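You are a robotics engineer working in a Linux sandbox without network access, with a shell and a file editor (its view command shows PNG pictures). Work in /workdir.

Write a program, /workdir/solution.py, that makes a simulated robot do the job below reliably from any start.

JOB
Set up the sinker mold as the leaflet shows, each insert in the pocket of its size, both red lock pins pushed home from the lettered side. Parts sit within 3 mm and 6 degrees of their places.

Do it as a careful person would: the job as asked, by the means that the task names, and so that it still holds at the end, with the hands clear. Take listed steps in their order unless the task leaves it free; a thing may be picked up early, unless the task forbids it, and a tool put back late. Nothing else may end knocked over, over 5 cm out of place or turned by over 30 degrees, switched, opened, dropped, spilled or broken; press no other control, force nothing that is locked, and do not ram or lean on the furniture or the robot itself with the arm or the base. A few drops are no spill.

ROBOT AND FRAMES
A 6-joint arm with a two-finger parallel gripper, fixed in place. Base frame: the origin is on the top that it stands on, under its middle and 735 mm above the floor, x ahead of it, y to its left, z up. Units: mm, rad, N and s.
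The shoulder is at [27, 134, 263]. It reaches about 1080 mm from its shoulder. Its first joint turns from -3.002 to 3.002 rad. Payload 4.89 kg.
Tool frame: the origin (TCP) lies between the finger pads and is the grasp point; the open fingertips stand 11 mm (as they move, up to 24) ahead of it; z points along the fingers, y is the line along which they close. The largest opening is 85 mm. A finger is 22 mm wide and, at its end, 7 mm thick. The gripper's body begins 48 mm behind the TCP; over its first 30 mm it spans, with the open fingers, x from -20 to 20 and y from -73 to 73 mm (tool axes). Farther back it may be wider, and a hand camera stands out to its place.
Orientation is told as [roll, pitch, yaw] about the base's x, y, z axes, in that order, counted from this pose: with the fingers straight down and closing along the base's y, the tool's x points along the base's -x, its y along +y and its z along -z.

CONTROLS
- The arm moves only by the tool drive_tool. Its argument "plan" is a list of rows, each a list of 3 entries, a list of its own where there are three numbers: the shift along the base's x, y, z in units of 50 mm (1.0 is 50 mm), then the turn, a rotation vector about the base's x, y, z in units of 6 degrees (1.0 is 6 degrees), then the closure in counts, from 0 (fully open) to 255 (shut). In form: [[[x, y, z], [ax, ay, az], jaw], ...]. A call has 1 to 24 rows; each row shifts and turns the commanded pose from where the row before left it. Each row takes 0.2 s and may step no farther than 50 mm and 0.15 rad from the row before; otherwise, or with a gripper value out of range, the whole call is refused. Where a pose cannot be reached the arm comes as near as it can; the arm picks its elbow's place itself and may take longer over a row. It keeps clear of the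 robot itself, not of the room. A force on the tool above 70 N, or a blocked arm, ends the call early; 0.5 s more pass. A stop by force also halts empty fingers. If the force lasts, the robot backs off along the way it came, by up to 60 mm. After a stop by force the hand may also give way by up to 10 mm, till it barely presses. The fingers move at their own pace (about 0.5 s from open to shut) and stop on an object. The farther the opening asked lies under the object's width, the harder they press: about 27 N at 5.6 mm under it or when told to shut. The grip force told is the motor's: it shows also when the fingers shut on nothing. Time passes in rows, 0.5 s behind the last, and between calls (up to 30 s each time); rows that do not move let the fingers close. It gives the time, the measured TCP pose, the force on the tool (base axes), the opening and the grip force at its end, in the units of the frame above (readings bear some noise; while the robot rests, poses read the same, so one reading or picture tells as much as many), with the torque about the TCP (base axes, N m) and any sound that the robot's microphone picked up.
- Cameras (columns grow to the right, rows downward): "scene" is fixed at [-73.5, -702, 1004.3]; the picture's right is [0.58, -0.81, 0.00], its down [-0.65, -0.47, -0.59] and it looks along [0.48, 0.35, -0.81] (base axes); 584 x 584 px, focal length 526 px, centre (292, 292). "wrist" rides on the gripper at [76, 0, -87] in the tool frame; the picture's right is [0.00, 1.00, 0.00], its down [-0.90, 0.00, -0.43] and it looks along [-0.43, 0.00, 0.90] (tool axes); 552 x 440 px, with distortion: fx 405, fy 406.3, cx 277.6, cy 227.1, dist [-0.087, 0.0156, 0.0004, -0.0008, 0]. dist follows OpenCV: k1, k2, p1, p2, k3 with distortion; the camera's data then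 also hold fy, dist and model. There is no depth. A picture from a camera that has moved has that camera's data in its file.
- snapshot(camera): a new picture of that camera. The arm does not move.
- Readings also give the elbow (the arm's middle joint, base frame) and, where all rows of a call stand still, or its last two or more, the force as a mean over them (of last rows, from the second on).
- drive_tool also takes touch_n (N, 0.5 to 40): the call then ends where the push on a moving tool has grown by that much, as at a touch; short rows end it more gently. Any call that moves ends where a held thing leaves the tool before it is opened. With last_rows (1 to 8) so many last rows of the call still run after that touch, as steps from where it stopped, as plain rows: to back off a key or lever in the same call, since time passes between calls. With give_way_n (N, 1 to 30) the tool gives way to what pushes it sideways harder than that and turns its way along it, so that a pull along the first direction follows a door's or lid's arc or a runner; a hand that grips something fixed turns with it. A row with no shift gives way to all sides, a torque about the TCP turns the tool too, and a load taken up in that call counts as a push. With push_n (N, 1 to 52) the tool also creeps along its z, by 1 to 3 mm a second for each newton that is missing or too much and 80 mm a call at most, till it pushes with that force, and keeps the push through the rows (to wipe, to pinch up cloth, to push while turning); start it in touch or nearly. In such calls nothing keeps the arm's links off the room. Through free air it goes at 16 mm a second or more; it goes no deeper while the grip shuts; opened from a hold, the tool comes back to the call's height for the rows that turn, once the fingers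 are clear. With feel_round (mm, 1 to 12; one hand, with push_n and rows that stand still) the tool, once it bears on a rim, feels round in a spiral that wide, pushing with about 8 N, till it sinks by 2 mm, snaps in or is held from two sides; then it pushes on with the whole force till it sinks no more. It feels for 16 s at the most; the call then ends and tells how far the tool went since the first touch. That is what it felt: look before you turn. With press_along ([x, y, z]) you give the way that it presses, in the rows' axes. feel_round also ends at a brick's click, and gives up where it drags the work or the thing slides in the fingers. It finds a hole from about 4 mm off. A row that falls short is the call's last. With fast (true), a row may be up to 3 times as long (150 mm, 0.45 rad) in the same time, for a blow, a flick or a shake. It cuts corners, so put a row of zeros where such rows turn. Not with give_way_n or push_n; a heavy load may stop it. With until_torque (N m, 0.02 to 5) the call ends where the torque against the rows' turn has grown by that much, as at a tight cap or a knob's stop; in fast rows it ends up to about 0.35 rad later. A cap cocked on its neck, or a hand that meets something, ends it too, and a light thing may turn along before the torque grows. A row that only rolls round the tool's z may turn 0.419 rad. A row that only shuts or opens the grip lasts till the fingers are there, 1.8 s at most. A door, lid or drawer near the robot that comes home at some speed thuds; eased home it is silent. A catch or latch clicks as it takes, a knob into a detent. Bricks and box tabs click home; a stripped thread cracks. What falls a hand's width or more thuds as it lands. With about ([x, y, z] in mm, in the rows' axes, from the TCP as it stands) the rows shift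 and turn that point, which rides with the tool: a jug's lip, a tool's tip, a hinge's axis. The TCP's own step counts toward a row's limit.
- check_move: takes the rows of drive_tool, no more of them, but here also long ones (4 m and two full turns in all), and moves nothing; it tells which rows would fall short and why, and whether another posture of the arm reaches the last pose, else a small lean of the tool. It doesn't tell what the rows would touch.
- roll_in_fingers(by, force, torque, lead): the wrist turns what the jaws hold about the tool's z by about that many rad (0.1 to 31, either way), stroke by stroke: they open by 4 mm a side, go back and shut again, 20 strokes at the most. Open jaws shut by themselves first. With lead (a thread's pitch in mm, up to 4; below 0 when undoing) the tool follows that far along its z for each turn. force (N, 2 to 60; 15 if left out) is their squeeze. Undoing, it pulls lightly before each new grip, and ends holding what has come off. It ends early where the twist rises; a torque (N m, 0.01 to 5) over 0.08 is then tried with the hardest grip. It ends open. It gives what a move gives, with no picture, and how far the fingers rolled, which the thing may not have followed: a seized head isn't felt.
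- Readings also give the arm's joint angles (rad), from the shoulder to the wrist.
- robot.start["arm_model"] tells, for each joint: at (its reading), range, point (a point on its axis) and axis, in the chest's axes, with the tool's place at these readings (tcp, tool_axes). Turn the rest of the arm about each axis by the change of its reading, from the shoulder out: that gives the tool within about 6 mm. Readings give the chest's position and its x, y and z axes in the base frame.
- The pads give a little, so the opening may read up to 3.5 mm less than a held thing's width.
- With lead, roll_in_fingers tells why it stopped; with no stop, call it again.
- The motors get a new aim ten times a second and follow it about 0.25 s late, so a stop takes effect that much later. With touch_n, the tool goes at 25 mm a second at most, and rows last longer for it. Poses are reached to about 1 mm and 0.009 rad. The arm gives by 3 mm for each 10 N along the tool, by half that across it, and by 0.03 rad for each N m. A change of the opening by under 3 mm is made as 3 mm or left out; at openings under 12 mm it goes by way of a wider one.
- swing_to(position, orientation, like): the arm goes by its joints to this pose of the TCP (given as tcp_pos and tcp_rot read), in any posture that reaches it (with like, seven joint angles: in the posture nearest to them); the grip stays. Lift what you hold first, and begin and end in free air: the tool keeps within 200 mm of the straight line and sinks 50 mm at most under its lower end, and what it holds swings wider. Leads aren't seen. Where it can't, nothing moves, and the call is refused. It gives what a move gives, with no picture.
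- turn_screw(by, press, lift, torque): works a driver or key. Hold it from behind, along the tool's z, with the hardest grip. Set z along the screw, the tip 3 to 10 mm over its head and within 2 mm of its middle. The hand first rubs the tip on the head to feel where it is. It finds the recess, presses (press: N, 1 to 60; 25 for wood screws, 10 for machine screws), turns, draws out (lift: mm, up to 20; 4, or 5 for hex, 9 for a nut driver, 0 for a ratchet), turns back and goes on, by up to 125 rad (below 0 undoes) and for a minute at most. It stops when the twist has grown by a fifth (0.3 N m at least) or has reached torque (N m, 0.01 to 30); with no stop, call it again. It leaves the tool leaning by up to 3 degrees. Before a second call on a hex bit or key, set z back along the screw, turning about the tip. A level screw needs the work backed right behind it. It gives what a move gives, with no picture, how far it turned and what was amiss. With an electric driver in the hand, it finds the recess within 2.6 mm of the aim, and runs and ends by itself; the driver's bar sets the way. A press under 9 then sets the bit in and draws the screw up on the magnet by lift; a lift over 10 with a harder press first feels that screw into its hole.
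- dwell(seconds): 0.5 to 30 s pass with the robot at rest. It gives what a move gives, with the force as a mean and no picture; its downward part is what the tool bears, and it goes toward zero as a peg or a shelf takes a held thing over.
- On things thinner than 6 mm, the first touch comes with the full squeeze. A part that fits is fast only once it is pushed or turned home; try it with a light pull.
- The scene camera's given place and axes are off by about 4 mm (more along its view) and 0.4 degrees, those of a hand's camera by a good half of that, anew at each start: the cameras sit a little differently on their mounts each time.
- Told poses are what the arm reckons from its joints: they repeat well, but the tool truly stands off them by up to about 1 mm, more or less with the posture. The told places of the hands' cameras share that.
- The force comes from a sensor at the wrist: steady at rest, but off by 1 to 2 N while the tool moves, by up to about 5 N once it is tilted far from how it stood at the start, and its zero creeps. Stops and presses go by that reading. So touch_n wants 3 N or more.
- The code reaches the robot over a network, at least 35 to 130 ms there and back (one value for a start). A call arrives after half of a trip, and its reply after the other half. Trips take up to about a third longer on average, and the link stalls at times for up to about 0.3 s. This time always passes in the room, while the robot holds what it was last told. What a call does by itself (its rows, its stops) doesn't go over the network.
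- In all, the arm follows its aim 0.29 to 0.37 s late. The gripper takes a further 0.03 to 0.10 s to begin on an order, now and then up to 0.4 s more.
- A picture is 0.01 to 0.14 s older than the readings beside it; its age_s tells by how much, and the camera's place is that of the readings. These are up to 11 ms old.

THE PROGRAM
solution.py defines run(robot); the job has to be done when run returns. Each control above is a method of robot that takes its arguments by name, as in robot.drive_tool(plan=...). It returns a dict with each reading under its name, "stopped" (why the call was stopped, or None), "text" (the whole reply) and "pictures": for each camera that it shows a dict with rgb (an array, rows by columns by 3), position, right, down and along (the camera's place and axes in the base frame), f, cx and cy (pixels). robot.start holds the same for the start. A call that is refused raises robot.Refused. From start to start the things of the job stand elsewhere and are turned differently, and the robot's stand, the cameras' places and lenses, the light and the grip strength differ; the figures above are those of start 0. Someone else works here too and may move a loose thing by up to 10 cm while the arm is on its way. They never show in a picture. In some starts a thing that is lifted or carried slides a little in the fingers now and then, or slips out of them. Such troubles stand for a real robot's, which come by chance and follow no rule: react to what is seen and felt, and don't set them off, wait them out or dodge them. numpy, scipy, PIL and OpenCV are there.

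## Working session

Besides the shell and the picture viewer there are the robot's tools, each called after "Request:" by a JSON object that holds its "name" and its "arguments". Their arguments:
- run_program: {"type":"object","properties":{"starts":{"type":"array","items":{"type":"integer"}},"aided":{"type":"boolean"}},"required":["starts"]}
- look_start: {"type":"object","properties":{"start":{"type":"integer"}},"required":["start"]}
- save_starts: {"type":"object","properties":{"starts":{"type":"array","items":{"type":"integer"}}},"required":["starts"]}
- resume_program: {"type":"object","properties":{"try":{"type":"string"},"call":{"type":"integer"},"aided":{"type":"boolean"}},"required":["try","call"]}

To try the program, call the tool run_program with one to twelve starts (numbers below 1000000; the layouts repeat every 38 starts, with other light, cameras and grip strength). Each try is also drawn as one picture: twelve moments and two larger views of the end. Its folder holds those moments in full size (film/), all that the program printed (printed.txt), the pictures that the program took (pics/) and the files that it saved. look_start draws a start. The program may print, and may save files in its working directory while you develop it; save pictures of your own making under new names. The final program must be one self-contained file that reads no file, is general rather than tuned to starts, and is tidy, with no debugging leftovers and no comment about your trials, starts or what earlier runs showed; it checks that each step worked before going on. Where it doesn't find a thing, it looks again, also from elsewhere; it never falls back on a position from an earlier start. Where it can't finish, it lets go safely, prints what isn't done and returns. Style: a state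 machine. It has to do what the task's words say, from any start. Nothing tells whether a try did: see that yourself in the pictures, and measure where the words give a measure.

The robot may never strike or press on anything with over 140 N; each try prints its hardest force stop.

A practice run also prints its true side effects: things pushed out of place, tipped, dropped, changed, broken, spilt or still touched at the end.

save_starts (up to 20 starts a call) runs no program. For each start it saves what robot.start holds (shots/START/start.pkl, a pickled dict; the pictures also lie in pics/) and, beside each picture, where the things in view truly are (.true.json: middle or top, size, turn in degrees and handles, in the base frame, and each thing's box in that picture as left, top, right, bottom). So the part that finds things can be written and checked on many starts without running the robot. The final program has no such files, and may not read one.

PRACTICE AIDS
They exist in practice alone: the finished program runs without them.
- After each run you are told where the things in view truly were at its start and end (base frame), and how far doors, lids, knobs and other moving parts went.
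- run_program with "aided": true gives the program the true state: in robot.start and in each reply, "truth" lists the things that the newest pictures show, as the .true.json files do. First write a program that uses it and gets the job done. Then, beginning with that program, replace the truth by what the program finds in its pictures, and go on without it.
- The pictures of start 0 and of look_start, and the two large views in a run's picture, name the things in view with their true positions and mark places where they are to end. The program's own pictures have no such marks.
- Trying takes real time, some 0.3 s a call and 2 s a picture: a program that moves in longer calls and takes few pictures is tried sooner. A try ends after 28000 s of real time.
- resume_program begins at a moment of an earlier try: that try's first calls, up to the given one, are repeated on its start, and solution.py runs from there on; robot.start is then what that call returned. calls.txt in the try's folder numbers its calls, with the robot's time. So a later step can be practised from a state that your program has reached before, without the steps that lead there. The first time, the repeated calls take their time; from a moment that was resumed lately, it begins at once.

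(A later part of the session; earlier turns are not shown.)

View /workdir/view/a.png

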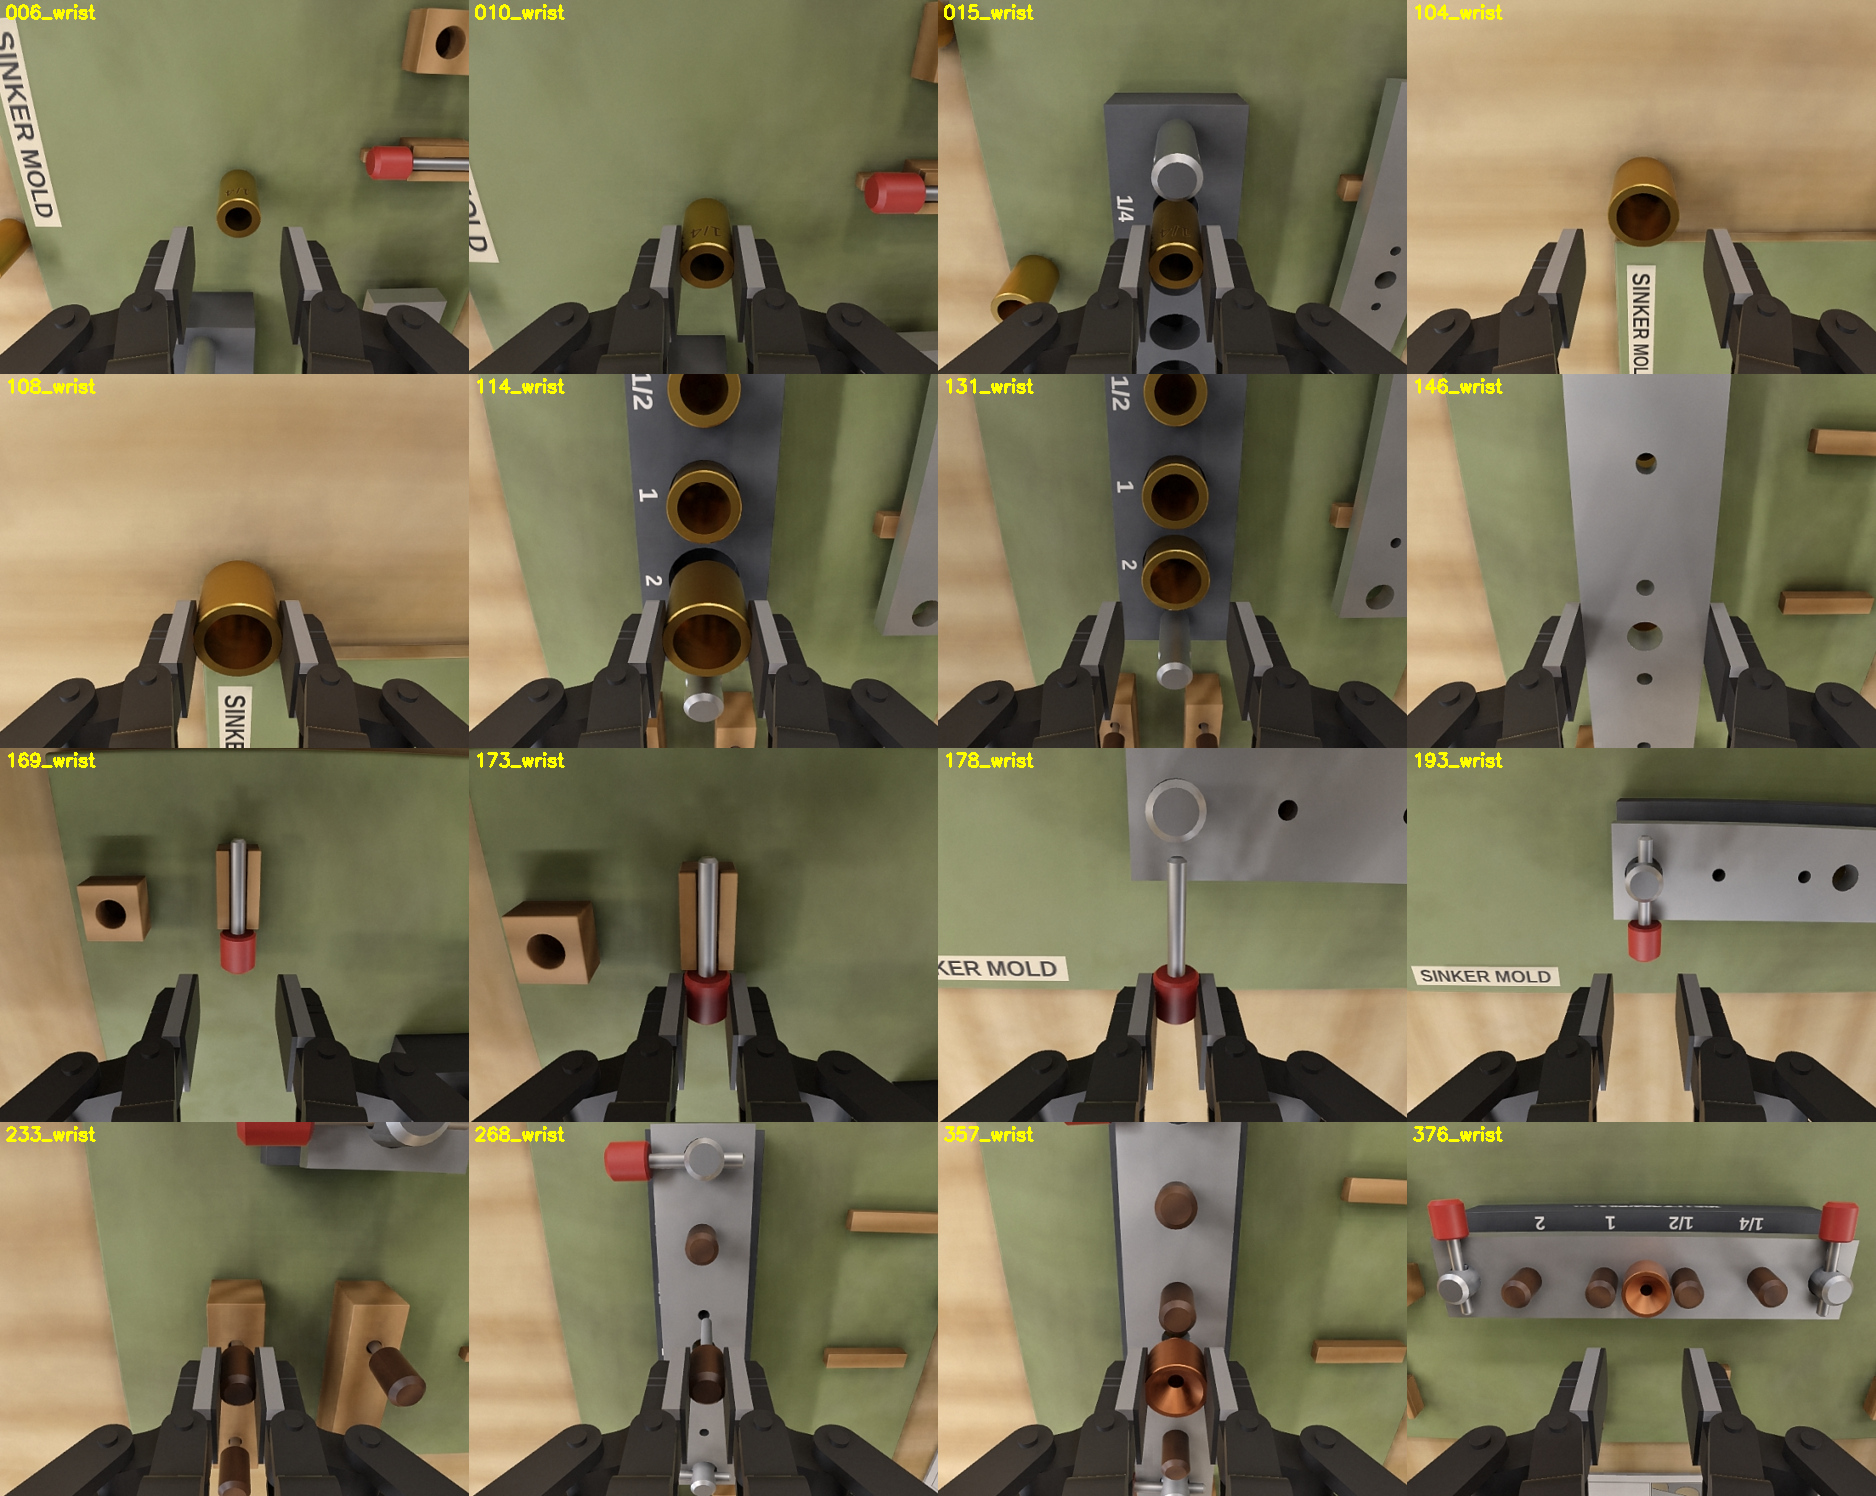

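```bash
cd /workdir; cat > src/10_geometry.py <<'E'


# ---------------------------------------------------------------- geometry

X, Y, Z = np.eye(3)
DOWN = np.diag([-1.0, 1.0, -1.0])


def vec(*values):
    return np.array(values, float)


def unit(v):
    return v / max(np.linalg.norm(v), 1e-9)


def turn(rotvec):
    return cv2.Rodrigues(np.asarray(rotvec, float))[0]


def rotvec_of(R):
    return Rotation.from_matrix(R).as_rotvec()


def angle(a, b):
    """Angle between two directions, in degrees."""
    return math.degrees(math.acos(np.clip(unit(a) @ unit(b), -1, 1)))


def swing(a, b):
    """Rotation vector of the shortest turn from direction a to direction b."""
    axis = np.cross(a, b)
    if np.linalg.norm(axis) < 1e-6:
        axis = np.cross(a, Y if abs(unit(a)[1]) < 0.9 else X)
    return unit(axis) * math.radians(angle(a, b))


def heading(degrees):
    return vec(math.cos(math.radians(degrees)), math.sin(math.radians(degrees)), 0)


class Pose:
    """A rigid frame: origin p and axes R (columns), in its parent's frame."""

    def __init__(self, p=(0, 0, 0), R=np.eye(3)):
        self.p, self.R = np.array(p, float), np.array(R, float)

    @classmethod
    def level(cls, p, degrees):
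        return cls(p, turn(Z * math.radians(degrees)))

    @classmethod
    def along(cls, p, axis):
        return cls(p, turn(swing(Z, axis)))

    x = property(lambda self: self.R[:, 0])
    y = property(lambda self: self.R[:, 1])
    z = property(lambda self: self.R[:, 2])
    yaw = property(lambda self: math.degrees(math.atan2(self.R[1, 0], self.R[0, 0])))

    def __call__(self, points):
        return np.asarray(points, float) @ self.R.T + self.p

    def local(self, points):
        return (np.asarray(points, float) - self.p) @ self.R

    def __matmul__(self, other):
        return Pose(self(other.p), self.R @ other.R)

    def __add__(self, shift):
        return Pose(self.p + shift, self.R)

    def inverse(self):
        return Pose(-self.p @ self.R, self.R.T)

    def nudged(self, step):
        """Shifted by step[:3] and turned about its origin by step[3:], in the parent's axes."""
        return Pose(self.p + step[:3], turn(step[3:]) @ self.R)


def tool_pose(p, yaw, lean=0.0):
    """The tool at p, its camera facing the heading yaw, its fingers leant forward by lean (degrees)."""
    return Pose(p, turn(Z * math.radians(yaw)) @ turn(-Y * math.radians(lean)) @ DOWN)
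E
cat > dev/arm_v0.py <<'E'
class Kinematics:
    def __init__(self, start):
        model, chest = start["arm_model"], np.array(start["chest position"])
        point, axis = np.array(model["point"]) + chest, np.array(model["axis"])
        side = axis[1]
        flat = point - np.outer(point @ side, side)
        self.origin = point[0]
        self.offset = (point[6] - point[0]) @ side
        self.upper, self.fore, self.wrist = (np.linalg.norm(flat[i] - flat[j]) for i, j in ((3, 1), (4, 3), (6, 5)))
        self.hand = np.linalg.norm(np.array(model["tcp"]) + chest - point[6])
        self.range = np.array(model["range"])[[0, 1, 3, 4, 5, 6]]
    def solve(self, tool):
        centre = tool.p - self.hand * tool.z
        d = centre - self.origin
        q1 = math.atan2(d[1], d[0]) - math.asin(min(1, self.offset / math.hypot(d[0], d[1])))
        out = heading(math.degrees(q1)); side = np.cross(Z, out)
        a5 = unit(np.cross(side, tool.z))
        knuckle = centre + self.wrist * a5
        r, h = (knuckle - self.origin) @ out, (knuckle - self.origin)[2]
        c = (r * r + h * h - self.upper ** 2 - self.fore ** 2) / (2 * self.upper * self.fore)
        q3 = math.acos(np.clip(c, -1, 1))
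        q2 = math.atan2(r, h) - math.atan2(self.fore * math.sin(q3), self.upper + self.fore * math.cos(q3))
        q4 = q2 + q3 + math.atan2(a5 @ Z, -a5 @ out) * -1
        q5 = math.acos(np.clip(tool.z @ side, -1, 1))
        q6 = math.atan2(np.cross(a5, tool.x) @ tool.z, a5 @ tool.x)
        return vec(q1, q2, q3, q4, q5, q6)
    def split(self, tool):
        tilt = swing(-Z, tool.z)
        yaw = math.radians(Pose(R=turn(-tilt) @ tool.R @ DOWN).yaw)
        q = self.solve(tool)
        return np.r_[tool.p, tilt, yaw + 2 * math.pi * round((q[0] - q[5] - yaw) / (2 * math.pi))]
def join(v): return Pose(v[:3], turn(v[3:6]) @ turn(Z * v[6]) @ DOWN)
class Arm:
    def __init__(s, robot):
        s.robot = robot; s.kin = Kinematics(robot.start); s.read(robot.start); s.aim = s.tool; s.jaw = 0
    def read(s, r):
        s.r = r; s.tool = Pose(r["tcp_pos"], Rotation.from_euler("xyz", r["tcp_rot"]).as_matrix() @ DOWN)
    def go(s, *goals, **k):
        poses = []; a = s.kin.split(s.aim)
        for g in goals:
            b = s.kin.split(g)
            n = int(max(np.linalg.norm((b - a)[:3]) / 48, (np.linalg.norm((b - a)[3:6]) + abs(b - a)[6]) / 0.145)) + 1
            poses += [join(a + (b - a) * (i + 1) / n) for i in range(n)]; a = b
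        rows = []
        for q in poses:
            d = np.round(q.p - s.aim.p, 1); rv = np.round(rotvec_of(q.R @ s.aim.R.T), 3)
            s.aim = s.aim.nudged(np.r_[d, rv]); rows.append([list(d / 50), list(rv / math.radians(6)), s.jaw])
        rows += [[[0, 0, 0], [0, 0, 0], s.jaw]] * k.pop('rest', 0)
        for i in range(0, len(rows), 24):
            s.read(s.robot.drive_tool(plan=rows[i:i + 24], **k))
        print(s.r['clock'], np.round(s.tool.p - s.aim.p, 1), np.round(rotvec_of(s.tool.R @ s.aim.R.T), 3), np.round(s.kin.solve(s.tool) - np.array(s.r['joint angles'])[[0, 1, 3, 4, 5, 6]], 2), s.r['stopped'] or '')
E
(printf 'import math, json, time\nimport numpy as np, cv2\nfrom scipy.spatial.transform import Rotation\n'; cat src/10_geometry.py dev/arm_v0.py; cat <<'E'
def run(robot):
    a=Arm(robot); T={}; log=[]
    def snap(tag):
        r=robot.snapshot(camera='wrist'); log.append(dict(tag=tag,truth=r.get('truth'),tcp=a.r['tcp_pos'],rot=a.r['tcp_rot'],pos=list(r['pictures']['wrist']['position'])))
        for t in r.get('truth',[]): T[t['name']]=t
    for t in robot.start['truth']: T[t['name']]=t
    pl=T['sprue plate']; B=Pose.level([*pl['centre'][:2],0],pl['yaw']); B=Pose(B([10,-120,0]),B.R); w=B.yaw
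    up=a.tool+Z*max(0,340-a.tool.p[2])
    a.go(up,tool_pose(B([220,20,340]),w),tool_pose(B([220,20,245]),w),rest=1); snap('survey')
    for x in (40,-140,-310):
        a.go(tool_pose(B([x,20,245]),w),rest=1); snap('survey')
    for n in ('quarter ounce insert','half ounce insert','one ounce insert','two ounce insert','pouring cup'):
        if n not in T: continue
        t=T[n]; c=np.array(t['centre']); 
        if t['tilt']==0 and n[0] not in 'pq': continue
        yaws=[w]
        if t['tilt']!=0:
            yaws.append(w+90 if abs(a.kin.solve(tool_pose([c[0],c[1],120],w+90))[5])<2.95 else w+60)
        for y in yaws:
            a.go(tool_pose([c[0],c[1],125],y),rest=1); snap(n)
    for p,y in (((-25,0,135),0),((0,0,135),-90),((25,0,135),180)):
        a.go(tool_pose(B(p),w+y),rest=1); snap('block')
    json.dump(log,open('log.json','w'))
E
) > solution.py
```

```text
(no output)
```

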